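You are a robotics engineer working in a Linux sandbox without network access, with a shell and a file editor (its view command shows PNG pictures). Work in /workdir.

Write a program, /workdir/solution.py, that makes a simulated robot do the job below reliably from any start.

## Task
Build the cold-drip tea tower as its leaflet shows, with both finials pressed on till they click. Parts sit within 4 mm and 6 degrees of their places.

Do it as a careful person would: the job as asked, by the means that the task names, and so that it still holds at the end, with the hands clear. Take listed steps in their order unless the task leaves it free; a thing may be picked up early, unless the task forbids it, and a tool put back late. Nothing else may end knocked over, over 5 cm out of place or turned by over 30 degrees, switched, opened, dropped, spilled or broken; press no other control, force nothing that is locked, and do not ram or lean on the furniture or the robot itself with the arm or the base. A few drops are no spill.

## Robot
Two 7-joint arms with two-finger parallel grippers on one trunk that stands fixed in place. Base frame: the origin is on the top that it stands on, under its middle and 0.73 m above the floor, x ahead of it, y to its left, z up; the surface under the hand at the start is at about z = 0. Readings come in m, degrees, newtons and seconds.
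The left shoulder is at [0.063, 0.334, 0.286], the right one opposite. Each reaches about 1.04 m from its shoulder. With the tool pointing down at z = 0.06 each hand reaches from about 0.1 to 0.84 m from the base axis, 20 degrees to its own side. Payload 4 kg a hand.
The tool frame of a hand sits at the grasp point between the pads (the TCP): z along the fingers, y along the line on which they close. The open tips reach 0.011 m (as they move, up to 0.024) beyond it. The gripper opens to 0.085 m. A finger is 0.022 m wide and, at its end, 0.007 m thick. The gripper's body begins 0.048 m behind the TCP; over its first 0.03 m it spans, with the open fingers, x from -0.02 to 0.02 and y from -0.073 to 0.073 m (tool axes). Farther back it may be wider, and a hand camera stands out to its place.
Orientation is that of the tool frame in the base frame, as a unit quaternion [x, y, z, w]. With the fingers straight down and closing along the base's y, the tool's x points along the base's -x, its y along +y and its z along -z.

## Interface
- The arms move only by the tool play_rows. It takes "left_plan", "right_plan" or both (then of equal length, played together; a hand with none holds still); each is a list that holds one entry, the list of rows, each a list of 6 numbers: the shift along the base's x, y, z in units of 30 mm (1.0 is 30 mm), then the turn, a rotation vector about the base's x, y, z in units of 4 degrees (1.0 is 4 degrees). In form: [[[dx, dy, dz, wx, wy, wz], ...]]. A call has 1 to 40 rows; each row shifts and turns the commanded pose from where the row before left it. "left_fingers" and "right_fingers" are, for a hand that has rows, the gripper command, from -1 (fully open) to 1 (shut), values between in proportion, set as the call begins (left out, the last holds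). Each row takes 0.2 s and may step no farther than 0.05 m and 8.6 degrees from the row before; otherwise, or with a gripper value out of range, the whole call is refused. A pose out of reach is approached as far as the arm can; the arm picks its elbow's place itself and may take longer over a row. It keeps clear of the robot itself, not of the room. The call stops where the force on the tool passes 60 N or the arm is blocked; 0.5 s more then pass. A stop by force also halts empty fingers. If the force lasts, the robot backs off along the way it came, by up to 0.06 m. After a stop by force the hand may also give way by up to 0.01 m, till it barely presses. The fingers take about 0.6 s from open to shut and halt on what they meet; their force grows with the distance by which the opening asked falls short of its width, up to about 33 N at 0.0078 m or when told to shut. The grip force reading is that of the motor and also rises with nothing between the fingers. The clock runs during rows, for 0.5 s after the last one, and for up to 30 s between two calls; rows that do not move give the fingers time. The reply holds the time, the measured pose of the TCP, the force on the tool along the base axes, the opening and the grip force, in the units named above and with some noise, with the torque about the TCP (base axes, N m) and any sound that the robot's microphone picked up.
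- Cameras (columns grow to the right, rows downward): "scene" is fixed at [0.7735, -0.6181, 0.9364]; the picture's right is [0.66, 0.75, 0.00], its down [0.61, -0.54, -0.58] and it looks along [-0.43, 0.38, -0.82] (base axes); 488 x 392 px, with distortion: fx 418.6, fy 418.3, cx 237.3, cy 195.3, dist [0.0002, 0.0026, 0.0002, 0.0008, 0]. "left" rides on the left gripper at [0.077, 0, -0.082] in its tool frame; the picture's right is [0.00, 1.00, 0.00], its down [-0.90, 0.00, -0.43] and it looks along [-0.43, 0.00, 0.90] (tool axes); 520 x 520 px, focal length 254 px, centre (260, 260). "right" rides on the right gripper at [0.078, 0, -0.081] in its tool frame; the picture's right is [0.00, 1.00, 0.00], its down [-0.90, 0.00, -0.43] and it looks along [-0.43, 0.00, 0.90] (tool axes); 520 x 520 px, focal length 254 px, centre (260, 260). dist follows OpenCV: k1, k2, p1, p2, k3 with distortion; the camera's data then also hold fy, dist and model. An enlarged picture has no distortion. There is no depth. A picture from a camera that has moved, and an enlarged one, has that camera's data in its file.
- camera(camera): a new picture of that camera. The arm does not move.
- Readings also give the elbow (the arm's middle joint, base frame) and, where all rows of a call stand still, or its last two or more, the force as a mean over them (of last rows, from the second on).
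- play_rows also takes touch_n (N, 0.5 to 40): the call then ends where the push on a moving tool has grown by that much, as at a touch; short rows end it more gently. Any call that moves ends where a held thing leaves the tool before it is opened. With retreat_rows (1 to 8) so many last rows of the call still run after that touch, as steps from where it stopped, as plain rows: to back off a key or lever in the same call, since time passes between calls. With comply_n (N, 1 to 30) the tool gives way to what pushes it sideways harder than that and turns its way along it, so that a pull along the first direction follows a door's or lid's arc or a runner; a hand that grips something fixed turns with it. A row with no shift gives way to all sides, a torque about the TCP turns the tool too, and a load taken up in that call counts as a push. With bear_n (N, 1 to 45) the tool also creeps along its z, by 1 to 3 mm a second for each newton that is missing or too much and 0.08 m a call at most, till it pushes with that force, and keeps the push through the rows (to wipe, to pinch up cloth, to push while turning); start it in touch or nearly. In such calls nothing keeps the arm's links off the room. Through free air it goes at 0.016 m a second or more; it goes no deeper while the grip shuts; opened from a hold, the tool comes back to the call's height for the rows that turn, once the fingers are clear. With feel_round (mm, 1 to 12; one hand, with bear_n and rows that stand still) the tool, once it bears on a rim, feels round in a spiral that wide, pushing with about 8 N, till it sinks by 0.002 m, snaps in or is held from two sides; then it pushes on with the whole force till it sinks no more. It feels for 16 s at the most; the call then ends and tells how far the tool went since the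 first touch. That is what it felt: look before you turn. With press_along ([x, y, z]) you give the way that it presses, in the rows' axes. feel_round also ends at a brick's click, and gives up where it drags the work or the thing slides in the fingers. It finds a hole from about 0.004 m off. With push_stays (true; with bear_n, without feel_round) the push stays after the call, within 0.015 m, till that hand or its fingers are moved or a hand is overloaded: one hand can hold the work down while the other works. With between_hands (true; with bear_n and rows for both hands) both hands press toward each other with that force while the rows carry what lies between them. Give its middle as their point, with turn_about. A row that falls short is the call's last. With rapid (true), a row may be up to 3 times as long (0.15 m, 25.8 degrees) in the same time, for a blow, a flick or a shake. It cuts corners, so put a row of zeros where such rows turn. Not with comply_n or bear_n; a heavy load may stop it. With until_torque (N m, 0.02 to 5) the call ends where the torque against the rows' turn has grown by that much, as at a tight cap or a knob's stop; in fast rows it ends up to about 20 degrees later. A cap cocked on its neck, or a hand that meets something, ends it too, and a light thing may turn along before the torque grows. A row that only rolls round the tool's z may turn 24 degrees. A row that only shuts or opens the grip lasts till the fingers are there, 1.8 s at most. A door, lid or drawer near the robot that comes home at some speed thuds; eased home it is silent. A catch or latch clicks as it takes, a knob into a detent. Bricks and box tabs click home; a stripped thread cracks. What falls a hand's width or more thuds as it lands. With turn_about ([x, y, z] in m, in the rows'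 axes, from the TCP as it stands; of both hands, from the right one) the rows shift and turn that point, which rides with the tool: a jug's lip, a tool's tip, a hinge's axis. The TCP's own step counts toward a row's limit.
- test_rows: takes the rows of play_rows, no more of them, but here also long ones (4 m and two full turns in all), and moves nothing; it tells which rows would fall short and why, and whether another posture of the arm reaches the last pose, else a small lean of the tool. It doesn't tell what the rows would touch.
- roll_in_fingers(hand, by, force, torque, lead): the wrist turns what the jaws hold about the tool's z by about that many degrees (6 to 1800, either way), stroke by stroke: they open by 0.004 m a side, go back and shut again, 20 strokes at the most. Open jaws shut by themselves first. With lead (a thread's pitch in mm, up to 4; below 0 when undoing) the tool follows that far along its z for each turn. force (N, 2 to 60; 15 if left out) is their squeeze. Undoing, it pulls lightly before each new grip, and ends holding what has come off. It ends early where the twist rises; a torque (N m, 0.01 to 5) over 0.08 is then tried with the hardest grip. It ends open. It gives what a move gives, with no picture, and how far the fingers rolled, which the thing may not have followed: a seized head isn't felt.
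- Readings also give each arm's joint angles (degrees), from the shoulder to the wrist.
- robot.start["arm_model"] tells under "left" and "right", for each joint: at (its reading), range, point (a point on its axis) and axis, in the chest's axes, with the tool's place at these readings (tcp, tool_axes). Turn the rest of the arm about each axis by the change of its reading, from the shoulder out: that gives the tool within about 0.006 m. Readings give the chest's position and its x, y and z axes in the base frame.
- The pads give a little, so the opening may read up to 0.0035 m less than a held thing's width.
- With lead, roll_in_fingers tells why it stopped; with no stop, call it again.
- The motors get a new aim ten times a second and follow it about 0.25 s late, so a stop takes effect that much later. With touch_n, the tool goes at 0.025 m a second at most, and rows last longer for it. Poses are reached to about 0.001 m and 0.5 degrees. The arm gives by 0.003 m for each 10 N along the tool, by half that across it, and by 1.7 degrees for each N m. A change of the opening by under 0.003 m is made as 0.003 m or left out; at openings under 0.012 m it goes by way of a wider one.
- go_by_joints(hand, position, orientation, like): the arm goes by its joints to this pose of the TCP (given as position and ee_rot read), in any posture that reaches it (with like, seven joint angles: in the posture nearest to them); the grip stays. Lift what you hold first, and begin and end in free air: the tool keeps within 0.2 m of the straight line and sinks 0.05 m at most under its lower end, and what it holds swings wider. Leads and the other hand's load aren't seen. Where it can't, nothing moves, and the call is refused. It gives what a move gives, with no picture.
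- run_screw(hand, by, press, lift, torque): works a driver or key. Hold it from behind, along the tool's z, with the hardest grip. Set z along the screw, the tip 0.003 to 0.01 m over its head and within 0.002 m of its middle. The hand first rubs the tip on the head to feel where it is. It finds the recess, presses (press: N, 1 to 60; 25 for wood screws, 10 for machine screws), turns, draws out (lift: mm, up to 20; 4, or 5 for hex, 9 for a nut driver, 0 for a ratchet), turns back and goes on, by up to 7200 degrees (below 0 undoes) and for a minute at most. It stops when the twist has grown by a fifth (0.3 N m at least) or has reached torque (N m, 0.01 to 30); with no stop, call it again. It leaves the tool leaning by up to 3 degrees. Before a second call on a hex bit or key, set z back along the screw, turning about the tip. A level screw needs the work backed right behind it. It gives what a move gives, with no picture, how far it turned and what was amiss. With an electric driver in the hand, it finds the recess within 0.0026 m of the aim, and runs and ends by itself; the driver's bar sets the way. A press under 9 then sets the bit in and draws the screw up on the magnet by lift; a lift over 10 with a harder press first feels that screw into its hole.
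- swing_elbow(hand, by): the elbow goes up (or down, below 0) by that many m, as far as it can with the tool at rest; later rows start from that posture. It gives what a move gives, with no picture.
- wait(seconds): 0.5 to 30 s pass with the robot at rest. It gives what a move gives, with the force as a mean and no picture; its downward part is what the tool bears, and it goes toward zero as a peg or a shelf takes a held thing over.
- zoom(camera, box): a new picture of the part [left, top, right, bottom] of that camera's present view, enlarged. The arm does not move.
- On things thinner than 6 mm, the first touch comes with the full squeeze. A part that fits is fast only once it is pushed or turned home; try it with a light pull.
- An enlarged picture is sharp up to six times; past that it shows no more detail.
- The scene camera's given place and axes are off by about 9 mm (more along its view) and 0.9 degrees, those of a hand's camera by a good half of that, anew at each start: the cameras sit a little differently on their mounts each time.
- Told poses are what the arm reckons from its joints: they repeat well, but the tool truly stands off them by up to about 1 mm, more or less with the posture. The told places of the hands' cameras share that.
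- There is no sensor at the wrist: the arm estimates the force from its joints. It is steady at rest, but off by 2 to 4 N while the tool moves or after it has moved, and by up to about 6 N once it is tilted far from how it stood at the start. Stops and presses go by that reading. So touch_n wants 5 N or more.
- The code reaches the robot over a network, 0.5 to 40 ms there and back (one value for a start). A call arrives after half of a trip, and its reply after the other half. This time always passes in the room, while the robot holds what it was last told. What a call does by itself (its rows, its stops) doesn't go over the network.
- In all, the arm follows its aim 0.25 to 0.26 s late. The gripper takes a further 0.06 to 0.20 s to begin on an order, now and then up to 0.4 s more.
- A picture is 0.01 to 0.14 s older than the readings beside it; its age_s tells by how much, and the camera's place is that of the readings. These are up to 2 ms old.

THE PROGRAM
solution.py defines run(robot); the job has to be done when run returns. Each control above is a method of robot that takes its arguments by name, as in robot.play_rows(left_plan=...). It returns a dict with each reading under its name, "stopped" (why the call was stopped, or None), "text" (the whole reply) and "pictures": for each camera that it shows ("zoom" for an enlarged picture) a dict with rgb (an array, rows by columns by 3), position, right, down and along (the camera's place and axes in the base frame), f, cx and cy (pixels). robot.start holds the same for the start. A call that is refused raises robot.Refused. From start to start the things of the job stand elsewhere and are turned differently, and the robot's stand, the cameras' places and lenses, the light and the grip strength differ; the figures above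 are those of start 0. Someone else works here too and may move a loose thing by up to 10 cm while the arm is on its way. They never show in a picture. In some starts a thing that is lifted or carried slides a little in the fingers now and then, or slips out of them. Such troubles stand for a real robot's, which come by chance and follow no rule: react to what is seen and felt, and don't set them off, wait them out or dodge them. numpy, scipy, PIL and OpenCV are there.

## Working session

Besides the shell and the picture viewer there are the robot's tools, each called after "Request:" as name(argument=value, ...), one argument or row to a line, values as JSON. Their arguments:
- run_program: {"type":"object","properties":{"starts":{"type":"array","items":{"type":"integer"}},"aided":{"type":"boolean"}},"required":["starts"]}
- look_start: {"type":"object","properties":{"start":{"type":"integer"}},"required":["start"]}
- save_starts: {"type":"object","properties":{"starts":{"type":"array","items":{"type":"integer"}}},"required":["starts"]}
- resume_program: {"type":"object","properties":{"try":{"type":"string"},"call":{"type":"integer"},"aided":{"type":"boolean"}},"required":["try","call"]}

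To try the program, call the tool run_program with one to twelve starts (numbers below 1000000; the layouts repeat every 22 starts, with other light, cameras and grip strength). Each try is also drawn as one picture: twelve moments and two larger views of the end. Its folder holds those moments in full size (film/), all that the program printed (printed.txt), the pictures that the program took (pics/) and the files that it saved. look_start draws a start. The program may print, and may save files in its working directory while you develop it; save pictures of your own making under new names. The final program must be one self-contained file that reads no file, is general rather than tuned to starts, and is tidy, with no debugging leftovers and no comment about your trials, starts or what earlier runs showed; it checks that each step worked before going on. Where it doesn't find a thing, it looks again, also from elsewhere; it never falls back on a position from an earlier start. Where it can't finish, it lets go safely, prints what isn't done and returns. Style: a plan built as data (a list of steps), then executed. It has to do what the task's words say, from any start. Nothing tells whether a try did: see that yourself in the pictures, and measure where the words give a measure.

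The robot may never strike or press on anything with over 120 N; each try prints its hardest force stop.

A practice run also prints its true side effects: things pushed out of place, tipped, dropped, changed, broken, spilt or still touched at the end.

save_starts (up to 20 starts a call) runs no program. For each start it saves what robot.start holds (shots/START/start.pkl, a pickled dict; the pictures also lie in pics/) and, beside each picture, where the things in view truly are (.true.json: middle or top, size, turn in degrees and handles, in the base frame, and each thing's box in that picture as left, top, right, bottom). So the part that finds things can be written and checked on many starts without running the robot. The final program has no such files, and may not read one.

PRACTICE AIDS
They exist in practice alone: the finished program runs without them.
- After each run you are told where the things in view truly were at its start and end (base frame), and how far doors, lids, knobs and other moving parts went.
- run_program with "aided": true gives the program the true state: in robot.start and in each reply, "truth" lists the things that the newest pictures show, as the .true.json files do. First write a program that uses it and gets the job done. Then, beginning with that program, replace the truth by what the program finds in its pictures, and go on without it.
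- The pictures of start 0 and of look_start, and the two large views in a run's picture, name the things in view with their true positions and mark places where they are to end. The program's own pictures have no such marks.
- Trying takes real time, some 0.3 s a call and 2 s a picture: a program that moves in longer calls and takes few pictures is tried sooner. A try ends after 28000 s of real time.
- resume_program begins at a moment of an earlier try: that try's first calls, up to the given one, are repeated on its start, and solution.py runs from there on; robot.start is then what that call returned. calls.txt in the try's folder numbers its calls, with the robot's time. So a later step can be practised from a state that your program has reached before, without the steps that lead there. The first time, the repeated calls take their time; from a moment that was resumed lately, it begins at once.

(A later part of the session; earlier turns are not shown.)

```bash
cd /workdir/dev; cat src/50_view*
```

```text
# ---------------------------------------------------------------- pictures

class View:
    """A picture from a hand's camera, with the place of that hand."""

    def __init__(self, picture, arm):
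        self.arm, self.reading = arm, arm.frame
        self.fingers = finger_blocks(arm.frame, arm.opening)
        self.load = arm.held.blocks() if arm.held else []
        self.rgb = np.asarray(picture["rgb"], np.uint8)
        self.focal, self.centre = picture["f"], np.array([picture["cx"], picture["cy"]]) - 0.5
        self.told = np.eye(4)
        self.told[:3, :3] = Rotation.from_matrix(
            np.column_stack([picture["right"], picture["down"], picture["along"]])).as_matrix()
        self.told[:3, 3] = 1000 * np.array(picture["position"])

    @property
    def frame(self):
        return self.arm.datum @ self.told @ self.arm.mount

    @property
    def tool(self):
        return self.arm.datum @ self.told @ np.linalg.inv(self.arm.camera)

    @property
    def eye(self):
        return self.frame[:3, 3]

    def project(self, points):
        local = within(self.frame, points)
        return local[..., :2] / np.maximum(local[..., 2:], 1) * self.focal + self.centre

    def shows(self, pixels, margin=0):
        return ((pixels > margin) & (pixels < np.array(self.rgb.shape[1::-1]) - 1 - margin)).all(-1)

    def colours(self, points):
        """The picture's colours where a table of points shows."""
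        pixels = self.project(points).astype(np.float32)
        return cv2.remap(self.rgb.astype(np.float32), pixels, None, cv2.INTER_LINEAR, borderMode=cv2.BORDER_REPLICATE)


# ---------------------------------------------------------------- fitting outlines to edges

PAD_WEIGHT = 20                   # the pads' edges count much, as no error of the arm enters them


def dotted(lines, spacing):
    """Points along straight lines, and the lines' directions at them."""
    points, directions = [], []
    for a, b in lines:
        count = round(np.linalg.norm(b - a) / spacing)
        points += [a + (b - a) * (i + 0.5) / count for i in range(count)]
        directions += [unit(b - a)] * count
    return points, directions


def outline(kind, eye):
    """Points on the edges of a part as seen from the eye, and the edges' directions, in its own frame."""
    lines, spacing = [], np.clip(kind.radius / 6, 1.5, 4)
    if kind.slab:
        length, width, height = kind.slab
        corners = np.array([[length, width, 0], [-length, width, 0], [-length, -width, 0], [length, -width, 0]])
        for a, b in zip(corners, np.roll(corners, 1, 0)):
            lines += [(a, b), (a + UP * height, b + UP * height), (a, a + UP * height)]
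    tiers = [(*low, *high, 0) for low, high in itertools.pairwise(kind.profile) if high[1] > low[1]]
    for r0, z0, r1, z1, x in tiers + [(r, kind.slab[2], r, top, x) for r, top, x in kind.pegs]:
        out = eye - [x, 0, z0]
        cosine = (r0 + (r1 - r0) * out[2] / (z1 - z0)) / max(np.hypot(*out[:2]), 1e-6)
        if abs(cosine) < 0.95:
            for side in level(heading_of(out) + np.degrees(np.arccos(cosine)) * np.array([-1, 1])):
                lines.append((side * r0 + [x, 0, z0], side * r1 + [x, 0, z1]))
    points, directions = dotted(lines, spacing)
    bends = {bend: (before, after) for before, bend, after in zip(*(kind.profile[i:] for i in range(3)))}
    for ring in dict.fromkeys([*kind.rings, *bends]):
        count = max(16, round(2 * np.pi * ring[0] / spacing))
        rim, out, shown = circle(*ring, count=count), circle(1, 0, count=count), np.full(count, True)
        if ring not in kind.rings:      # a bend shows only where the surface turns from the eye
            slopes = np.diff([bends[ring][0], ring, bends[ring][1]], axis=0)
            shown = np.prod([((out * dz - UP * dr) * (eye - rim)).sum(1) for dr, dz in slopes], axis=0) < 0
        points += list(rim[shown])
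        directions += list(np.cross(UP, out[shown]))
    return np.array(points), np.array(directions)


def visible_outline(thing, eye, blocks):
    """The points and directions of a thing's outline that neither it nor the blocks hide."""
    points, directions = outline(thing.kind, within(thing.frame, eye))
    points, directions = placed(thing.frame, points), directions @ thing.frame[:3, :3].T
    hidden = points[:, 2] < -1
    for block in thing.blocks(min) if thing.kind.tint != "glass" else []:
        hidden |= block.hides(eye, points, -0.1)
    for block in blocks:
        hidden |= block.hides(eye, points, 0.6)
    return points[~hidden], directions[~hidden]


@dataclass
class Edges:
    """For points on an outline: the edges that a picture shows across it."""
    points: np.ndarray
    across: np.ndarray        # square to the outline and to the line of sight
    pixel: np.ndarray         # the size of a pixel at the point
    offsets: np.ndarray       # how far across the strongest few edges lie
    strengths: np.ndarray     # from 0 for grain to 1 for a plain edge

    @staticmethod
    def joined(parts):
        return Edges(*(np.concatenate(column) for column in zip(*(vars(part).values() for part in parts))))

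    def lever(self, pivot):
        """How far each point moves across for a shift and for a turn about the pivot."""
        return np.hstack([self.across, np.radians(np.cross(self.points - pivot, self.across))])

    def match(self, moved, tolerance):
        """How well each edge meets its point, once the points have moved across by so much."""
        width = np.hypot(tolerance, 0.6 * self.pixel)[:, None]
        return self.strengths * np.exp(-0.5 * ((self.offsets - moved[..., None]) / width) ** 2)


def find_edges(view, thing, blocks, reach):
    """Look for edges across as much of a thing's outline as shows."""
    hand = view.fingers + view.load * (thing is not view.arm.held)
    return edges_across(view, *visible_outline(thing, view.eye, blocks + hand), reach)


def pad_edges(view, reach):
    """Look for the edges of the open fingers' pads."""
    lines = [placed(view.tool, np.multiply(line, [1, side, 1])) for line in PAD_LINES for side in (-1, 1)]
    if edges := edges_across(view, *map(np.array, dotted(lines, 1.5)), reach):
        edges.strengths *= PAD_WEIGHT
    return edges


def edges_across(view, points, directions, reach, few=4):
    """The edges across an outline, up to a distance; None if too little of it is in the picture."""
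    shown = view.shows(view.project(points), 3)
    if shown.sum() < 8:
        return None
    points, directions = points[shown], directions[shown]
    across = unit(np.cross(directions, points - view.eye))
    pixel = within(view.frame, points)[:, 2] / view.focal
    step = 0.6 * np.median(pixel)
    blur = max(1.7, min(reach / 12, 0.8) / step)
    side = int(reach / step + 2 * blur + 2)
    line = points[:, None] + across[:, None] * (step * np.arange(-side, side + 1))[:, None]
    lines = [line + directions[:, None] * along * max(step, 0.25) for along in (-3, -1.5, 0, 1.5, 3)]
    colours = view.colours(np.vstack(lines)).reshape(len(lines), *line.shape).mean(0)
    slope = np.linalg.norm(gaussian_filter1d(colours, blur, axis=1, order=1, mode="nearest"), axis=2)
    left, middle, right = slope[:, :-2], slope[:, 1:-1], slope[:, 2:]
    places = np.arange(1 - side, side) + (left - right) / np.minimum(2 * (left + right - 2 * middle), -1e-9)
    grain = (0.4 + 0.008 * colours.mean(2)[:, 1:-1]) / blur * 1.5
    rival = maximum_filter1d(middle, 2 * int(3.5 * blur) + 1, axis=1) + 1e-6
    strengths = (middle > left) * (middle >= right) * middle ** 2 / (middle ** 2 + grain ** 2) * np.sqrt(middle / rival)
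    best = np.argsort(-strengths, axis=1)[:, :few]
    return Edges(points, across, pixel, np.take_along_axis(np.clip(places, -side, side), best, 1) * step,
                 np.take_along_axis(strengths, best, 1))


def best_guess(edges, lever, tolerance):
    """Of many changes within their spreads, the one that brings the most points onto edges."""
    count = lever.shape[1]
    guesses = qmc.Halton(count, seed=0).random(min(30 * 5 ** count, 2500)) * 2 - 1
    some = np.linspace(0, len(lever) - 1, min(len(lever), 300)).astype(int)
    fewer = Edges(*(column[some] for column in vars(edges).values()))
    return guesses[fewer.match(guesses @ lever[some].T, tolerance).max(2).sum(1).argmax()]


def settle(edges, lever, change, tolerances):
    """The change, in units of its own spread, that draws the points onto the edges nearest to them."""
    rows = np.arange(len(lever))
    for tolerance in tolerances:
        match = edges.match(lever @ change, tolerance)
        best = match.argmax(1)
        weights = match[rows, best] / (0.5 ** 2 + edges.pixel ** 2)
        change = np.linalg.solve((lever.T * weights) @ lever + np.eye(len(change)),
                                 (lever.T * weights) @ edges.offsets[rows, best])
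    return change


def moved(frame, pivot, change):
    """The frame after a shift and a turn about the pivot, both along the base's axes."""
    return frame_at(pivot) @ nudged(np.eye(4), change) @ frame_at(-pivot) @ frame


def fit(views, things, freedoms, blocks):
    """Move things as one till their outlines meet the edges in the views; how well they then do, from 0 to 1.

    Each row of freedoms is a shift and a turn by which the things may be off.
    """
    freedoms, kind = np.array(freedoms, float), things[0].kind
    shifts, turns = np.linalg.norm(freedoms.reshape(-1, 2, 3), axis=2).T
    size = (shifts + np.radians(turns) * max(kind.radius, kind.height / 2)).max()
    for reach in (size + 1, min(size, 3), 1.5):
        found = [find_edges(view, thing, blocks + solid_blocks(t for t in things if t is not thing), reach)
                 for thing in things for view in views]
        if not any(found):
            return 0.0
        edges, pivot = Edges.joined(filter(None, found)), things[0].middle
        lever = edges.lever(pivot) @ freedoms.T
        tolerance = max(reach / 7, 0.3)
        change = best_guess(edges, lever, tolerance) if reach > size else np.zeros(len(freedoms))
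        change = settle(edges, lever, change, np.geomspace(tolerance, max(tolerance / 2, 0.25), 6))
        for thing in things:
            thing.frame = moved(thing.frame, pivot, change @ freedoms)
    return edges.match(lever @ change, 0.4).max(1).sum() / (len(lever) + 5)


def sliding(reach, turn=0):
    """The freedoms of a thing that stays on its level."""
    return [[reach, 0, 0, 0, 0, 0], [0, reach, 0, 0, 0, 0]] + [[0, 0, 0, 0, 0, turn]] * bool(turn)


def fit_best(views, thing, tries, blocks):
    """Fit a thing from several starts (frame, freedoms, handicap) and keep the best; how well that fits."""
    results = []
    for thing.frame, freedoms, handicap in tries:
        quality = fit(views, [thing], freedoms, blocks)
        results.append((quality - handicap, quality, thing.frame))
    _, quality, thing.frame = max(results, key=lambda result: result[0])
    return quality


def end_for_end(frame, length):
    return nudged(frame, np.array([0, 0, length, 0, 180, 0]))


def tumbling(thing, reach):
    """The freedoms of a part that may also be higher or lower and lean any way."""
    kind = thing.kind
    arms = (kind.slab[1], kind.radius, kind.radius) if kind.slab else [max(kind.radius, kind.height / 2)] * 2
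    turns = [[0, 0, 0, *axis * 42 * reach / arm] for axis, arm in zip(thing.frame[:3, :3].T, arms)]
    return sliding(reach) + [[0, 0, reach * 0.6, 0, 0, 0]] + turns


def fit_tumbled(views, thing, reach, blocks):
    """Fit a part at any height and with any lean; a rod, with a long reach, also farther along or end for end."""
    if reach >= 8 and thing.kind in RODS:
        ways = [thing.frame, end_for_end(thing.frame, thing.kind.height)]
        fit_best(views, thing, [(way @ frame_at(UP * shift), tumbling(thing, reach), 0.05 * bool(shift))
                                for way in ways if way[2, 2] > -0.3 for shift in (-14, 0, 14)], blocks)
    quality = fit(views, [thing], tumbling(thing, min(reach, 4)), blocks)
    if thing.lying and not thing.kind.slab:
        thing.frame = aimed(thing.foot - UP * min(thing.points[:, 2].min(), 0), thing.axis)
    return quality


def fit_propped(views, thing, props, blocks):
    """Fit a part that leans or lies on one of these things, starting from several tilts."""
    solids = [carpet(0)] + [block for prop in props for block in prop.blocks()]
    turns, tries = np.array(tumbling(thing, 13))[3:5], []
    for shares in itertools.product((0,) if thing.lying else (-1, 0, 1), (-1, 0, 1)):
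        tilted = Thing(thing.kind, moved(thing.frame, thing.middle, shares @ turns))
        lifts = np.arange(-30, 42, 2)[:, None, None] * UP
        free = np.min([block.distance(tilted.points + lifts) for block in solids], axis=(0, 2)) > -2
        tries.append((frame_at(lifts[free.argmax(), 0]) @ tilted.frame, tumbling(tilted, 8), 0))
    fit_best(views, thing, tries, blocks)
    return fit_tumbled(views, thing, 3, blocks)


def fit_resting(views, thing, reach, blocks, others=()):
    """Fit a part that rests in one of its stances, from its frame and from these other ones."""
    kind, frames = thing.kind, [thing.frame, *others]
    if reach >= 8 and thing.lying:
        frames.append(moved(thing.frame, thing.middle, np.array([0, 0, 0, 0, 0, 180])))
    upright, lying = sliding(reach, reach * 0.7 * bool(kind.slab)), sliding(reach, min(70 * reach / kind.height, 16))
    tries = [(frame, upright if abs(frame[2, 2]) > 0.9 else lying, 0.08 * (frame[2, 2] < -0.9)) for frame in frames]
    return fit_best(views, thing, tries, blocks)


def fit_loose(views, thing, reach, blocks):
    """Fit a part on the table or a holder; a fallen column has its peg at the end where the views show brass."""
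    fitter = fit_tumbled if thing.views or thing.kind in RODS and thing.tumbled else fit_resting
    quality = fitter(views, thing, reach, blocks)
    if not (views and reach >= 8 and thing.kind in COLUMNS and abs(thing.axis[2]) < 0.3):
        return quality
    body = thing.kind.profile[1][1]
    peg = np.array([circle(2.5, body + z, count=6) for z in range(4, 14, 2)])

    def yellowness(frame):
        logs = np.log([view.colours(placed(frame, peg)) + 4 for view in views])
        return np.mean(logs[..., 1] - logs[..., 2])

    frame = max(thing.frame, end_for_end(thing.frame, body), key=yellowness)
    fit_best(views, thing, [(way @ frame_at([0, aside, 0]), sliding(2.5, 2), 0)     # glints pass for its edges
                            for way in (frame, end_for_end(frame, thing.kind.height)) for aside in (-4, 0, 4)], blocks)
    return fitter(views, thing, 2, blocks)


def fit_any_way(views, thing, reach, blocks):
    """Fit a small part in all its stances and headings, and again round the best place."""
    for spread in (reach, reach / 2):
        ways = [stood(thing.kind, stance, thing.middle, thing.heading + turn)
                for stance in thing.kind.stances for turn in range(0, 360, 30 if stance[0] % 180 else 360)]
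        quality = fit_resting(views, thing, spread, blocks, ways)
    return quality


def fit_held(view, arm):
    """Fit the part in the fingers: it is as it was gripped, unless a slide or a swing explains the view better.

    Returns whether it plainly shows; a finial, which turns easily between the pads, also has to be straight.
    """
    thing, across = arm.held, view.tool[:3, 1]
    thing.frame = view.tool @ arm.grip
    pads = placed(view.tool, UP * (finger_tip(thing.kind.width) - 8))
    still, slide = [*0.5 * across, 0, 0, 0], [0, 0, 5, 0, 0, 0]
    swing = [*np.cross(np.radians(8 * across), thing.middle - pads), *8 * across]
    tries = [(thing.frame, [still], 0)]
    for drop in range(-8, min(slide_room(thing.kind), 34), 8):
        slid = frame_at(-UP * drop) @ thing.frame
        tries += [(slid, [still, slide], 0.03 + 0.002 * abs(drop)), (slid, [still, slide, swing], 0.2)]
    quality = fit_best([view], thing, tries, [])
    arm.grip = np.linalg.inv(view.tool) @ thing.frame
    return quality > 0.66 and thing.lean < 7 if thing.kind is FINIAL else quality > thing.kind.plain


def shown_share(view, thing, blocks):
    """The share of a thing's outline that the view shows."""
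    points = visible_outline(thing, view.eye, blocks + view.fingers + view.load)[0]
    return view.shows(view.project(points), 3).sum() / max(len(visible_outline(thing, view.eye, [])[0]), 1)


def match_readings(arm, views):
    """Work out the lever and the fixed shift by which the camera's told place differs from the tool's."""
    rows = np.vstack([np.hstack([view.reading[:3, :3], np.eye(3)]) for view in views] + [0.1 * np.eye(6)[3:]])
    gaps = np.concatenate([(view.told - view.reading)[:3, 3] for view in views] + [np.zeros(3)])
    arm.camera[:3, 3], shift = np.split(np.linalg.lstsq(rows, gaps, rcond=None)[0], 2)
    arm.datum = frame_at(-shift)


def calibrate(arm, views, thing, blocks):
    """Work out how the arm's camera truly sits, from views of the open fingers and of one thing.

    Returns how well the worse of the two then meets the edges, from 0 to 1.
    """
    spread, freedoms = np.diag([16, 16, 20, 0.5, 0.5, 0.5]), np.array(sliding(15, 3))

    def lever(view, edges, loose):
        own = -edges.lever(view.eye) @ np.kron(np.eye(2), view.frame[:3, :3]) @ spread
        return np.hstack([own, edges.lever(thing.middle) @ freedoms.T * loose])

    def gathered(reach, pad_reach):
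        found = [(view, pad_edges(view, pad_reach), 0) for view in views if pad_reach]
        found += [(view, find_edges(view, thing, blocks, reach), 1) for view in views if reach]
        found = [each for each in found if each[1]]
        return Edges.joined(edges for _, edges, _ in found), np.vstack([lever(*each) for each in found])

    def guess_shift(reach):
        edges, levers = gathered(0, reach)
        shift = best_guess(edges, levers[:, :3] * reach / 22, reach / 10) * reach / 22
        arm.mount = nudged(arm.mount, np.append(shift, [0, 0, 0]) @ spread)

    def draw_in(reaches, pad_reach):
        for reach in reaches:
            change = settle(*gathered(reach, pad_reach), np.zeros(9), np.geomspace(reach / 2, reach / 6, 10))
            arm.mount = nudged(arm.mount, change[:6] @ spread)
            thing.frame = moved(thing.frame, thing.middle, change[6:] @ freedoms)

    guess_shift(22)
    fit(views, [thing], freedoms, blocks)
    draw_in((14, 9, 6, 4), 0)
    guess_shift(5)
    draw_in((6, 4, 3, 2), 2)
    pads = gathered(0, 2)[0]
    pad_quality = pads.match(np.zeros(len(pads.points)), 0.4).max(1).mean() / PAD_WEIGHT
    return min(fit(views, [thing], sliding(1), blocks), pad_quality)
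```

```bash
cd /workdir/dev; cat src/55_find* src/60_rig*
```

```text
# ---------------------------------------------------------------- finding things by their colour

# Brightness, red against green and green against blue, as logarithms against the table's, and their spreads.
SHADES = [
    ("table", (0, 0, 0), (0.15, 0.03, 0.045)),
    ("table", (-0.3, 0.05, 0.05), (0.2, 0.035, 0.05)),
    ("beech", (0.2, -0.06, -0.06), (0.08, 0.02, 0.03)),
    ("glass", (-0.14, -0.13, -0.13), (0.14, 0.06, 0.055)),
    ("slate", (-0.47, -0.2, -0.32), (0.18, 0.035, 0.04)),
    ("walnut", (-0.48, 0.17, 0.02), (0.24, 0.06, 0.12)),
    ("walnut", (-0.2, 0.04, -0.18), (0.16, 0.06, 0.08)),
    ("brass", (-0.2, 0.06, 0.55), (0.45, 0.15, 0.25)),
    ("leaves", (-0.92, -0.23, -0.13), (0.2, 0.06, 0.08)),
    ("paper", (0.35, -0.19, -0.3), (0.25, 0.04, 0.05)),
    ("paper", (0.1, -0.17, -0.27), (0.3, 0.05, 0.06)),
    ("other", (-0.8, -0.1, -0.15), (0.6, 0.25, 0.25)),
]
TINTS = sorted({tint for tint, _, _ in SHADES})
# The tints that speak for each look; a glint on glass is as white as paper.
LOOKS = {tint: {tint} for tint in TINTS} | {"glass": {"glass", "paper"}, "not wood": {*TINTS} - {"table", "beech"}}
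VOTES = np.array([[tint in tints for tints in LOOKS.values()] for tint in TINTS], float)
CELL, LAYER = 4, 8
GRID = np.mgrid[-240:900:CELL, -760:520:CELL, :1][..., 0].transpose(1, 2, 0).astype(float)


def tint_shares(view, blocks):
    """For each pixel the share, in percent, that each tint has in it; all zero where one of the blocks shows."""
    logs = np.log(cv2.GaussianBlur(view.rgb.astype(np.float32), None, 0.7) + 4)
    shades = np.dstack([logs.mean(2), logs[..., 0] - logs[..., 1], logs[..., 1] - logs[..., 2]])
    wooden = (np.abs(shades - [5.2, 0.3, 0.4]) < [0.85, 0.2, 0.2]).all(2)
    shares = np.zeros((*wooden.shape, len(TINTS)), np.float32)
    if wooden.any():
        shades -= np.median(shades[wooden], axis=0)
        for tint, mean, spread in SHADES:
            odds = np.exp(-0.5 * (((shades - mean) / spread) ** 2).sum(2)) / np.prod(spread) ** 0.7
            shares[..., TINTS.index(tint)] += odds + 1e-3 * (tint == "other")
        shares /= shares.sum(2, keepdims=True)
    pixels = (np.mgrid[:104, :104].T + 0.5) * len(wooden) / 104
    rays = unit(np.dstack([pixels - view.centre, np.full((104, 104), view.focal)])) @ view.frame[:3, :3].T
    far = view.eye + rays * view.eye[2] / np.maximum(-rays[..., 2:], 0.1)
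    hidden = np.any([block.hides(view.eye, far, 3) for block in view.fingers + view.load + blocks], axis=0)
    shares[cv2.resize(hidden.astype(np.uint8), wooden.shape, interpolation=cv2.INTER_NEAREST) > 0] = 0
    return np.round(100 * shares).astype(np.uint8)


def probes(kind, lying, stress):
    """Points in a part, with weights that sum to 1, and points just beside it, with weights that sum to -1.

    The weights grow with a power of the part's radius there.
    """
    if kind.slab:
        spread = np.array(list(itertools.product(np.linspace(-1, 1, 8), np.linspace(-1, 1, 8))))
        rim = spread[np.abs(spread).max(1) == 1]
        flat = np.vstack([spread * np.subtract(kind.slab[:2], 5), rim * np.add(kind.slab[:2], 8)])
        weights = np.append(np.full(len(spread), 1 / len(spread)), np.full(len(rim), -1 / len(rim)))
        return np.column_stack([flat, np.full(len(flat), kind.slab[2])]), weights
    heights = np.linspace(2 if lying or kind.tint == "glass" else max(kind.grip_low - 8, 2), kind.height - 2, 8)
    radii = np.interp(heights, *np.transpose(kind.profile)[::-1])
    weights = radii ** stress / (radii ** stress).sum()
    rings = [*zip(0.6 * radii, heights, weights), *zip(radii + 8, heights, -weights * (1 - 0.3 * lying))]
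    rings += [(3, -7, -0.15), (3, kind.height + 7, -0.15)] * lying
    return np.vstack([circle(r, z, count=8) for r, z, _ in rings]), np.repeat([ring[2] / 8 for ring in rings], 8)


class Survey:
    """What several views together show of the room over the table, besides some blocks that are known."""

    def __init__(self, views, blocks, screens=None):
        self.views, self.screens = views, blocks if screens is None else screens
        self.shares = [tint_shares(view, blocks) for view in views]
        self.layers = {}

    def layer(self, tint, z):
        """Over GRID, how much the views speak for a tint at a height: from -0.3 to 0.7, and 0 where unseen."""
        z = LAYER * round(z / LAYER)
        if z not in self.layers:
            total = np.zeros((*GRID.shape[:2], len(TINTS)), np.float32)
            for view, shares in zip(self.views, self.shares):
                pixels = view.project(GRID + UP * z)
                shown = view.shows(pixels)
                columns, rows = np.round(pixels[shown]).astype(int).T
                total[shown] += shares[rows, columns]
            seen = total.sum(2, keepdims=True)
            votes = total @ VOTES
            self.layers[z] = np.round(100 * (votes - 0.3 * seen) / (seen + 100)).astype(np.int8)
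        return self.layers[z][..., list(LOOKS).index(tint)] * np.float32(0.01)

    def table_edge(self):
        """The frame of the table's front edge, where the wood ends to the robot's left or ahead."""
        wood = (self.layer("table", 0) + self.layer("beech", 0)).ravel()
        seen = wood != 0
        drops = []
        for heading in range(10, 120):
            strips = np.clip(GRID.reshape(-1, 3)[seen] @ level(heading) // CELL, 0, 160).astype(int)
            summed = np.cumsum(np.bincount(strips, wood[seen] + 0.1, 161))
            drops += [(2 * summed[i] - summed[i - 10] - summed[i + 10], heading, i + 1) for i in range(60, 150)]
        _, heading, strip = max(drops)
        return frame_at(level(heading) * strip * CELL, heading - 90)

    def candidates(self, kind, stance, allowed, few, stress=2):
        """The few best places (score, thing) for a part that rests so, among the allowed cells of GRID."""
        lying = stance[0] % 180 != 0
        points, weights = probes(kind, lying, stress)
        tint = "not wood" if lying and (kind.tint in ("glass", "leaves") or not stress) else kind.tint
        span = 360 if lying else 180 if kind.slab else 1
        frames = [stood(kind, stance, np.zeros(3), heading)
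                  for heading in np.arange(0, span, np.clip(450 / max(kind.radius, kind.height / 2), 3, 15))]
        best, which, found = np.zeros(GRID.shape[:2]), np.zeros(GRID.shape[:2], int), []
        for index, frame in enumerate(frames):
            score = sum(weight * np.roll(self.layer(tint, point[2]), -np.rint(point[:2] / CELL).astype(int), (0, 1))
                        for weight, point in zip(weights.tolist(), placed(frame, points)))
            better = allowed & (score > best)
            best[better], which[better] = score[better], index
        while len(found) < few and best.max() > 0.08:
            cell = np.unravel_index(best.argmax(), best.shape)
            thing = Thing(kind, frame_at(GRID[cell]) @ frames[which[cell]])
            found.append((best[cell], thing))
            best[np.linalg.norm(GRID - GRID[cell], axis=2) < max(30, 1.5 * min(kind.slab[:2] or [kind.radius]))] = 0
        return found

    def tumbled(self, thing, known, stress):
        """Near a rod, the place and attitude (score, thing) for which the tints and the known things speak most."""
        kind, chance = thing.kind, np.random.default_rng(0)
        (points, weights), grip = probes(kind, True, stress), UP * kind.grip_lying
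        points = np.vstack([points, np.linspace(0, UP * kind.height, 8)])
        near = [other for other in known if np.linalg.norm(other.middle - thing.middle) < other.kind.radius + 150]
        tint = "not wood" if kind is NEEDLE else kind.tint
        volume = np.dstack([self.layer(tint, z) for z in range(0, LOOSE_HEIGHT, LAYER)])
        pivots, turns = np.tile(placed(thing.frame, grip), (1500, 1)), Rotation.identity(1500)
        for shift, turn in zip(np.geomspace(20, 1, 7), np.geomspace(90, 1.5, 7)):
            pivots = pivots + chance.normal(0, shift, pivots.shape)
            turns = Rotation.from_rotvec(chance.normal(0, turn, pivots.shape), degrees=True) * turns
            spread = pivots[:, None] + (points - grip) @ turns.as_matrix().transpose(0, 2, 1)
            votes = map_coordinates(volume, ((spread[:, :-8] - GRID[0, 0]) / [CELL, CELL, LAYER]).T, order=1)
            scores = weights @ votes - unrest(spread[:, -8:], near)
            best = np.argsort(-scores)[:50].repeat(30)
            pivots, turns = pivots[best], turns[best]
        return scores.max(), Thing(kind, aimed(pivots[0], turns[0].apply(UP)) @ frame_at(-grip))

    def sharpest(self, point, few=7):
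        """The few views that show a point the largest."""
        views = [view for view in self.views if view.shows(view.project(point), 10)
                 and not any(block.hides(view.eye, point) for block in view.fingers + self.screens)]
        return sorted(views, key=lambda view: np.linalg.norm(view.eye - point))[:few]

    def places(self, kind, few, allowed, known, any_way):
        """Likely places (score, thing) for a part, in its usual stance or in any way that it may have fallen."""
        places = [place for stance in kind.stances[:None if any_way else 1]
                  for place in self.candidates(kind, stance, allowed, few)]
        if any_way and kind in RODS:
            likeliest = sorted(places, key=lambda place: -place[0])[:few]
            places += [self.tumbled(thing, known, 1) for _, thing in likeliest]
        if any_way and kind is NEEDLE:          # its head may be hard to tell from what it lies on, but not its stem
            stems = self.candidates(kind, kind.stances[-1], allowed, 2, stress=0)
            places += [self.tumbled(thing, known, 0) for _, thing in stems]
        return [place for place in places if place[0] > 0.15]

    def fits(self, kind, few, allowed, known, any_way):
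        """The likely places of a part, fitted to the views (quality, score, thing); the best ones also propped up."""
        reach, fits = np.clip(0.6 * kind.radius, 8, 16), []
        for score, thing in self.places(kind, few, allowed, known, any_way):
            fits.append((fit_loose(self.sharpest(thing.middle), thing, reach, self.screens), score, thing))
        for _, score, thing in sorted(fits, key=lambda each: -each[0] - each[1])[:few - 1]:
            props = [other for other in known if other.gap_to(thing) < 10]
            if any_way and props and kind not in RODS:
                thing = thing.copy()
                fits.append((fit_propped(self.sharpest(thing.middle), thing, props, self.screens), score, thing))
        return fits

    def find(self, kinds, allowed, known, any_way, mistaken):
        """As many parts of these kinds as the views plainly show in the allowed cells, apart from the known things.

        A place counts for less each time that it has already proved mistaken.
        """
        rated, kinds, found = [], list(kinds), []
        for kind in dict.fromkeys(kinds):
            for quality, score, thing in self.fits(kind, kinds.count(kind) + 3, allowed, known, any_way):
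                quality -= 0.1 * sum(old.kind is kind and thing.apart(old) < 10 for old in mistaken)
                if quality > 0.3:
                    thing.views = tuple(self.sharpest(thing.middle, 4)) if thing.tumbled else ()
                    rated.append((quality + score / 4 - 0.08 * thing.tumbled, thing))
        for _, thing in sorted(rated, key=lambda pair: -pair[0]):
            if thing.kind in kinds and not any(overlap(thing, other) for other in known + found):
                kinds.remove(thing.kind)
                found.append(thing)
        return found


def unrest(lines, known):
    """A handicap for rods, given as points along them, that would hover or cut into something.

    A rod rests with both its halves on the table or on known things, unless it is stuck in the rack.
    """
    def gaps(things):
        return np.min([lines[..., 2]] + [block.distance(lines) for thing in things for block in thing.blocks()], axis=0)

    racks, others = gaps(t for t in known if t.kind is RACK), gaps(t for t in known if t.kind is not RACK)
    hover = np.maximum(np.minimum(racks, others).reshape(len(lines), 2, -1).min(2) - 14, 0).sum(1)
    return 0.01 * (hover * ((racks > 0) | (lines[..., 2] < 3)).all(1) - np.minimum(others.min(1), 0))


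def overlap(a, b):
    """Whether two things would have to share their room; rods may lean on one another, or stand in the rack."""
    depth = 3 if a.kind is b.kind or {a.kind, b.kind} <= RODS | {RACK} else 6

    def inside(thing, other):
        points = np.linspace(thing.foot, thing.top, 9)
        if not {a.kind, b.kind} <= RODS | {RACK}:
            points = np.vstack([points, thing.points])
        return (np.min([block.distance(points) for block in other.blocks()], axis=0) < -depth).sum()

    for part, holder in ((a, b), (b, a)):
        if holder.kind in (REST, RAIL):
            return False
        if holder.kind is RACK and part.kind in RODS:
            return inside(part, holder) > 2 * (part.foot[2] > 3)
    return inside(a, b) + inside(b, a) > 0

# ---------------------------------------------------------------- the robot's controls

PICTURE_SIZE = 520


class Rig:
    """The robot's controls in this program's units; it keeps the arms' readings up to date."""

    def __init__(self, robot):
        self.robot = robot
        self.arms = [Arm(name, robot.start) for name in ("left", "right")]
        self.snaps = 0            # how often a push fit was heard to go home

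    def call(self, control, **arguments):
        try:
            reply = getattr(self.robot, control)(**arguments)
        except self.robot.Refused as refusal:
            raise Refusal(f"{control} was refused: {refusal}") from refusal
        self.snaps += "heard: snap" in reply["text"]
        for arm in self.arms:
            if arm.name + "_position" in reply:
                arm.read(reply)
        return reply

    def picture(self, arm, around=None, margin=0):
        """A picture from a hand's camera, enlarged to hold the points around, if given, with a margin."""
        if around is None:
            return View(self.call("camera", camera=arm.name)["pictures"][arm.name], arm)
        local = within(arm.frame @ arm.camera @ arm.mount, around)
        local = np.vstack([local + [shift, shift, 0] for shift in (-margin, margin)])
        pixels = np.clip(local[:, :2] / np.maximum(local[:, 2:], 1) * arm.focal + PICTURE_SIZE / 2, 0, PICTURE_SIZE)
        low, high = pixels.min(0), pixels.max(0)
        size = np.clip((high - low).max(), PICTURE_SIZE / 6, PICTURE_SIZE)
        corner = np.clip((low + high - size) / 2, 0, PICTURE_SIZE - size)
        window = np.floor(corner).astype(int).tolist() + (np.floor(corner) + int(size)).astype(int).tolist()
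        return View(self.call("zoom", camera=arm.name, box=window)["pictures"]["zoom"], arm)

    def play(self, arm, poses, opening=None, **options):
        """Play one row for each pose, forty to a call, till a call is stopped."""
        frames = np.array([arm.aim] + [tool_frame(pose) for pose in poses])
        turns = Rotation.from_matrix(frames[1:, :3, :3] @ frames[:-1, :3, :3].transpose(0, 2, 1))
        rows = np.hstack([np.diff(frames[:, :3, 3], axis=0) / 30, turns.as_rotvec(degrees=True) / 4])
        if opening is not None:
            options[arm.name + "_fingers"] = float(1 - 2 * opening / FULL_OPENING)
        for first in range(0, len(rows), 40):
            reply = self.call("play_rows", **{arm.name + "_plan": [rows[first:first + 40].tolist()]}, **options)
            if reply["stopped"] or "out of reach" in reply["text"]:
                arm.aim = arm.frame
                return reply
        astray = np.linalg.norm(arm.frame[:3, 3] - frames[-1, :3, 3]) > 2
        arm.aim = blended(frames[-1], arm.frame, 0 if "touch_n" in options else 1 if astray else 0.5)
        return reply

    def line(self, arm, goal, stride=30, **options):
        """Go straight to a pose near by."""
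        return self.play(arm, straight(pose_of(arm.aim), goal, stride), **options)

    def fingers(self, arm, opening):
        self.call("play_rows", **{arm.name + "_plan": [[[0] * 6]],
                                  arm.name + "_fingers": float(1 - 2 * opening / FULL_OPENING)})

    def unfold(self, arm, pose):
        """Go to a pose by the joints, into the posture with the elbow up."""
        reply = self.call("go_by_joints", hand=arm.name, position=(pose[:3] / 1000).tolist(),
                          orientation=Rotation.from_matrix(tool_axes(pose)).as_quat().tolist(),
                          like=arm.joint_angles(pose).tolist())
        arm.aim = arm.frame if reply["stopped"] else tool_frame(pose)
        return reply
```

```bash
cd /workdir/dev; sed -n 1,290p src/70_job*
```

```text
# ---------------------------------------------------------------- doing the job

TOUCH = 8                     # newtons that count as a touch
ATTEMPTS = 16                 # how often a step may be begun
# Where each hand looks to take in the table: along and across its front edge.
LOOKOUTS = {"left": ((560, -130), (300, -130), (60, -200), (90, -480)),
            "right": ((130, -480), (320, -480), (330, -200), (620, -250), (560, -500))}
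# From where a hand looks at one spot: turn, tilt and distance.
ROUND_VIEWS = ((-100, 0, 250), (-40, -25, 270), (0, 0, 370), (40, 25, 270), (100, 0, 250))
SEARCH_VIEWS = ((-70, 25, 340), (0, -25, 340), (0, 0, 360), (70, 25, 340))
CLOSE_VIEWS = ((-60, 0, 220), (60, 0, 220))
# Where a part is offered to its seat, one after the other: along and across the hand's heading.
OFFERS = ((0, 0), (0, 0), (2, 0), (-2, 0), (0, 1.5), (0, -1.5))


class Builder:
    """The skills that the plan's steps call for."""

    def __init__(self, robot):
        self.rig = Rig(robot)
        self.bench = Bench(self.rig.arms)
        self.pressed = []

    # -------- moving

    def check_hold(self, arm):
        """Make sure that a held part is still in the fingers, and not caught by a thinner bit farther up."""
        thing = arm.held
        if thing and arm.opening < 3:
            arm.held = None
            raise Missing(thing)
        if thing and arm.opening < arm.span - 5:
            arm.span, arm.holds_true = arm.opening, False
            arm.grip = nudged(arm.grip, [0, 0, -slide_room(thing.kind) + 8, 0, 0, 0])
            raise Setback(f"the {thing.kind.name} has slipped down in the fingers")

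    def refuse(self, arm, goal):
        """Give up a goal, so that another one is chosen next time."""
        arm.barred.append(goal)
        raise NoPath(f"no clear path for the {arm.name} hand")

    def arrive(self, arm, goal, reply):
        """Check that a move has ended at its goal, with the part still in the fingers."""
        if reply["stopped"]:
            self.rig.call("wait", seconds=1)
        self.check_hold(arm)
        if "leant on" in reply["text"]:
            self.refuse(arm, goal)
        if np.linalg.norm(arm.pose[:3] - goal[:3]) > 5:
            raise Setback(f"the {arm.name} hand was held up: {reply['stopped'] or 'out of reach'}")

    def go(self, arm, goal, opening=None, clear_of=0):
        """Travel to a pose, in stages if need be, clear of all that is known and of a height over the table."""
        blocks = self.bench.obstacles(arm, parked=False) + [carpet(clear_of)]
        self.raise_elbow(arm, blocks, DRIFT)
        for _ in range(6):
            poses = route(arm, goal, arm.laden(max(arm.opening, opening or 0)), blocks)
            if poses is None:
                break
            self.arrive(arm, poses[-1], self.rig.play(arm, poses, opening))
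            there = np.allclose(tool_frame(poses[-1]), tool_frame(goal), atol=0.01)
            self.raise_elbow(arm, blocks, arm.most_drift(arm.joints, goal, blocks) if there else 3)
            if there:
                return
        self.refuse(arm, goal)

    def raise_elbow(self, arm, blocks, drift):
        """Put an elbow that has drifted aside by this much up again: all the way, if the hand has room to stray."""
        goal = arm.pose
        if abs(arm.joints[2]) > drift and arm.can_unfold(arm.joints, goal, arm.laden(arm.opening), blocks):
            with contextlib.suppress(Refusal):
                self.arrive(arm, goal, self.rig.unfold(arm, goal))
        for _ in range(3):
            if abs(arm.joints[2]) > drift and arm.can_swing(arm.joints, goal, blocks):
                self.arrive(arm, goal, self.rig.call("swing_elbow", hand=arm.name, by=0.3))

    def check_links(self, arm, goal):
        """Make sure that the links stay clear of everything on the way straight down to a pose, if need be elbow up."""
        poses, blocks = straight(arm.pose, goal, 12), self.bench.obstacles(arm)
        for _ in range(2):
            _, elbows = arm.follow(poses)
            if arm.link_gap(poses[:len(elbows)], blocks, elbows).min() > -5:
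                return
            self.raise_elbow(arm, blocks + [carpet(0)], 3)
        self.refuse(arm, goal)

    def slide(self, arm, goal, **options):
        if goal[2] < arm.pose[2] - 3:
            self.check_links(arm, goal)
        self.arrive(arm, goal, self.rig.line(arm, goal, **options))

    def rise(self, arm, height):
        self.slide(arm, raised(pose_of(arm.aim), height), stride=10)

    def lower(self, arm, goal, force=TOUCH):
        """Go down towards a pose till the hand, or what it holds, bears on something."""
        self.check_links(arm, goal)
        reply = self.rig.line(arm, goal, stride=3, touch_n=force)
        self.arrive(arm, arm.pose, reply)

    def park(self, arm, clear_of=0):
        pose = self.bench.park_pose(arm)
        if np.linalg.norm(arm.pose[:3] - pose[:3]) > 10:
            self.go(arm, pose, clear_of=clear_of)

    def use(self, arm, clear_of=0):
        """Leave the table to one arm."""
        self.park(self.bench.other(arm), clear_of)

    def overlook(self, arm, pose, heights, opening=None):
        """Go to the first of these heights over a pose at which the hand has room."""
        poses = np.array([raised(pose, height) for height in heights])
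        costs = awkwardness(arm, poses, opening or arm.opening, 0, self.bench.obstacles(arm))
        self.go(arm, poses[np.argmax(costs < 5) if costs.min() < 5 else -1], opening)

    # -------- finding

    def visit(self, arm, looks, clear_of):
        """Go to these looks (point, turn, tilt, distance), as far as the arm can, and take a picture at each."""
        self.use(arm, clear_of)
        for look in looks:
            with contextlib.suppress(NoPath):
                self.go(arm, vantage(self.bench, arm, *look, clear_of), None if arm.held else FULL_OPENING, clear_of)
                yield self.rig.picture(arm)

    def scan_table(self, turn, clear_of):
        return [view for arm in self.rig.arms for view in self.visit(
            arm, [(placed(self.bench.edge, [*spot, 0]), turn, 0, 450) for spot in LOOKOUTS[arm.name]], clear_of)]

    def get_ready(self):
        """Raise the arms, find the table, the leaflet and the base, gauge the cameras and find the parts."""
        bench, rig = self.bench, self.rig
        for arm in rig.arms:
            if arm.pose[2] < 340:
                self.slide(arm, raised(arm.pose, 340 - arm.pose[2]))
        for arm in rig.arms:
            rig.unfold(arm, bench.park_pose(arm))
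        left, right = rig.arms
        self.go(left, left.from_polar([400, -20, 420, 0, 0]))
        views = [rig.picture(left), rig.picture(right)]
        bench.edge = Survey(views, bench.fixtures()).table_edge()
        for turn in (0, 50, -50):
            views += self.scan_table(turn, 280)
            survey = Survey(views, bench.fixtures())
            bench.edge = survey.table_edge()
            found = [survey.candidates(kind, kind.stances[0], bench.on_table(GRID), 1) for kind in (LEAFLET, BASE)]
            if all(best and best[0][0] > 0.25 for best in found):
                bench.leaflet, bench.base = (best[0][1] for best in found)
                break
        else:
            raise Setback("the base and the leaflet were not found")
        for arm in reversed(rig.arms):
            views += self.gauge_camera(arm)
        for reach in (60, 10):
            fit(views, [bench.leaflet], sliding(reach, 3), MAST)
        self.take_stock(views, False)
        self.search(left)
        bench.holders += [Thing(kind, shelf.frame @ frame_at([x, 0, -shelf.foot[2]])) for kind, x in REST_PARTS
                          for shelf in bench.loose if shelf.kind is SHELF and shelf.foot[2] > 0 and not shelf.tumbled]

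    def gauge_camera(self, arm):
        """Look at the base from all round to learn how the camera sits; the wide views taken for it."""
        base = self.bench.base
        for _ in range(3):
            wide, close, arm.mount = [], [], np.eye(4)
            for view in self.visit(arm, [(base.foot, *wish) for wish in ROUND_VIEWS], LOOSE_HEIGHT):
                wide.append(view)
                close.append(self.rig.picture(arm, base.points, 25))
            if len(wide) > 2:
                match_readings(arm, wide)
                if calibrate(arm, wide + close, base, self.bench.fixtures()) > 0.55:
                    return wide
            self.find_tower(arm)
        raise Setback(f"the {arm.name} camera could not be gauged")

    def find_tower(self, arm):
        """Find the base anew near its last place, and with it all that stands on it."""
        bench, base = self.bench, self.bench.base
        top = max(LOOSE_HEIGHT, *(thing.points[:, 2].max() for thing in bench.tower()))
        views = list(self.visit(arm, [(base.foot, turn, 0, top + 260) for turn in (-70, 0, 70)], top))
        near = np.linalg.norm(GRID - base.foot, axis=2) < 160
        for _, found in Survey(views, bench.fixtures()).candidates(BASE, BASE.stances[0], near, 2):
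            turn = wrap(2 * (found.heading - base.heading)) / 2
            change = frame_at(found.foot, base.heading + turn) @ np.linalg.inv(base.frame)
            if self.fit_tower(views, change, sliding(14, 6)):
                return

    def fit_tower(self, views, change, freedoms):
        """Fit the tower, moved by a change, to these views; whether they plainly show it, and it is left there."""
        fits = []
        for share in (0.25, 1):
            tower = [Thing(thing.kind, change @ thing.frame) for thing in self.bench.tower()]
            fits.append((fit(views, tower, np.multiply(freedoms, share), self.bench.fixtures()), tower))
        quality, tower = max(fits, key=lambda pair: pair[0])
        if quality < BASE.plain:
            return False
        for thing, seen in zip(self.bench.tower(), tower):
            thing.frame = seen.frame
        return True

    def wanted(self):
        """The kinds of the parts that are still needed and have no known place."""
        kinds = [step.kind for step in PLAN if step.action == "seat"] + [RACK]
        for thing in self.bench.things() + [arm.held for arm in self.rig.arms if arm.held]:
            if thing.kind in kinds:
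                kinds.remove(thing.kind)
        return kinds

    def take_stock(self, views, any_way):
        """Add the wanted parts that these views show, in their usual stances or in any way."""
        bench = self.bench
        blocks = bench.fixtures() + [block for thing in bench.tower() + bench.loose for block in thing.blocks()]
        allowed = bench.on_table(GRID) & np.all([block.distance(GRID + UP * 10) > 4 for block in blocks], axis=0)
        survey = Survey(views, blocks + [bench.floor()], self.screens(None))
        for thing in survey.find(self.wanted(), allowed, bench.things(), any_way, bench.mistaken):
            (bench.holders if thing.kind is RACK else bench.loose).append(thing)

    def review(self, views):
        """Put right the places of the loose parts that these views take in; forget those that are gone from them."""
        for thing in list(self.bench.loose):
            blocks = self.screens(thing)
            showing = [view for view in views
                       if np.linalg.norm(view.eye - thing.middle) < 500 and shown_share(view, thing, blocks) > 0.6]
            tries = [(thing.frame, sliding(2), 0), (thing.frame, sliding(6), 0.1)]
            least = 0.37 if thing.kind.tint == "glass" or thing.kind is NEEDLE else 0.45
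            if len(showing) > 1 and fit_best(showing, thing, tries, blocks) < least:
                self.bench.loose.remove(thing)

    def search(self, arm, near=None):
        """Look for the wanted parts: round the place where one was last seen, then all over the table."""
        views = []
        if near is not None:
            views += self.visit(arm, [(near * [1, 1, 0], *wish) for wish in SEARCH_VIEWS], LOOSE_HEIGHT)
            self.review(views)
            self.take_stock(views, True)
        for turn in (50, -50):
            if set(self.wanted()) - {RACK}:
                views += self.scan_table(turn, LOOSE_HEIGHT)
                self.review(views)
                self.take_stock(views, True)
                self.bench.mistaken.clear()

    def screens(self, thing):
        """The blocks that may hide a thing from a camera."""
        return self.bench.fixtures() + solid_blocks(other for other in self.bench.things() if other is not thing)

    def sight(self, arm, thing, reach, earlier=()):
        """Look closely at a loose part and put its place right; the view that was taken."""
        before, blocks = thing.frame, self.screens(thing)
        views = [*earlier, self.rig.picture(arm, thing.points, reach + 4)]
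        fitter = fit_any_way if thing.kind is FINIAL and reach >= 8 else fit_loose
        quality = fitter([*thing.views, *views], thing, reach, blocks)
        if thing.views:
            quality = fit(views, [thing.copy()], sliding(1), blocks)
        if quality < thing.kind.plain:
            thing.frame = before
            raise Missing(thing)
        return views[-1]

    def examine(self, thing):
        """Look closely at a loose part from several sides and put its place right."""
        arm = self.busy_arm()
        looks = self.visit(arm, [(thing.middle, *wish) for wish in CLOSE_VIEWS], LOOSE_HEIGHT)
        self.sight(arm, thing, 9, [self.rig.picture(arm, thing.points, 13) for _ in looks][:-1])

    def check_neighbours(self, arm, thing):
        """Make sure that the tall parts round one are still where the hand's way takes them to be."""
        near = [other for other in self.bench.loose if other is not thing and other.kind.height > 40
                and np.linalg.norm(other.foot - thing.foot) < 220
                and not any(other.apart(old) < 10 for old in self.bench.mistaken)]
        view = near and self.rig.picture(arm)
        for other in near:
            blocks = self.screens(other)
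            if shown_share(view, other, blocks) > 0.6 and all(
                    fit([view], [other.copy()], sliding(reach), blocks) < 0.45 for reach in (2, 6)):
                self.sight(arm, other, 9)

    # -------- picking

    def take_hold(self, arm, thing, grasp):
        """Shut the fingers on a part by this grasp; False if the look from above calls for a new choice."""
        rise, opening = lift_height(thing), ready_opening(thing.kind)
        hold, expected = np.linalg.inv(thing.frame) @ tool_frame(grasp), thing.points
        self.overlook(arm, grasp, np.linspace(max(rise, 160 - grasp[2]), rise, 4), opening)
        self.sight(arm, thing, 9)
        if np.linalg.norm(thing.points - expected, axis=1).max() > 5:
            return False
        self.check_neighbours(arm, thing)
```

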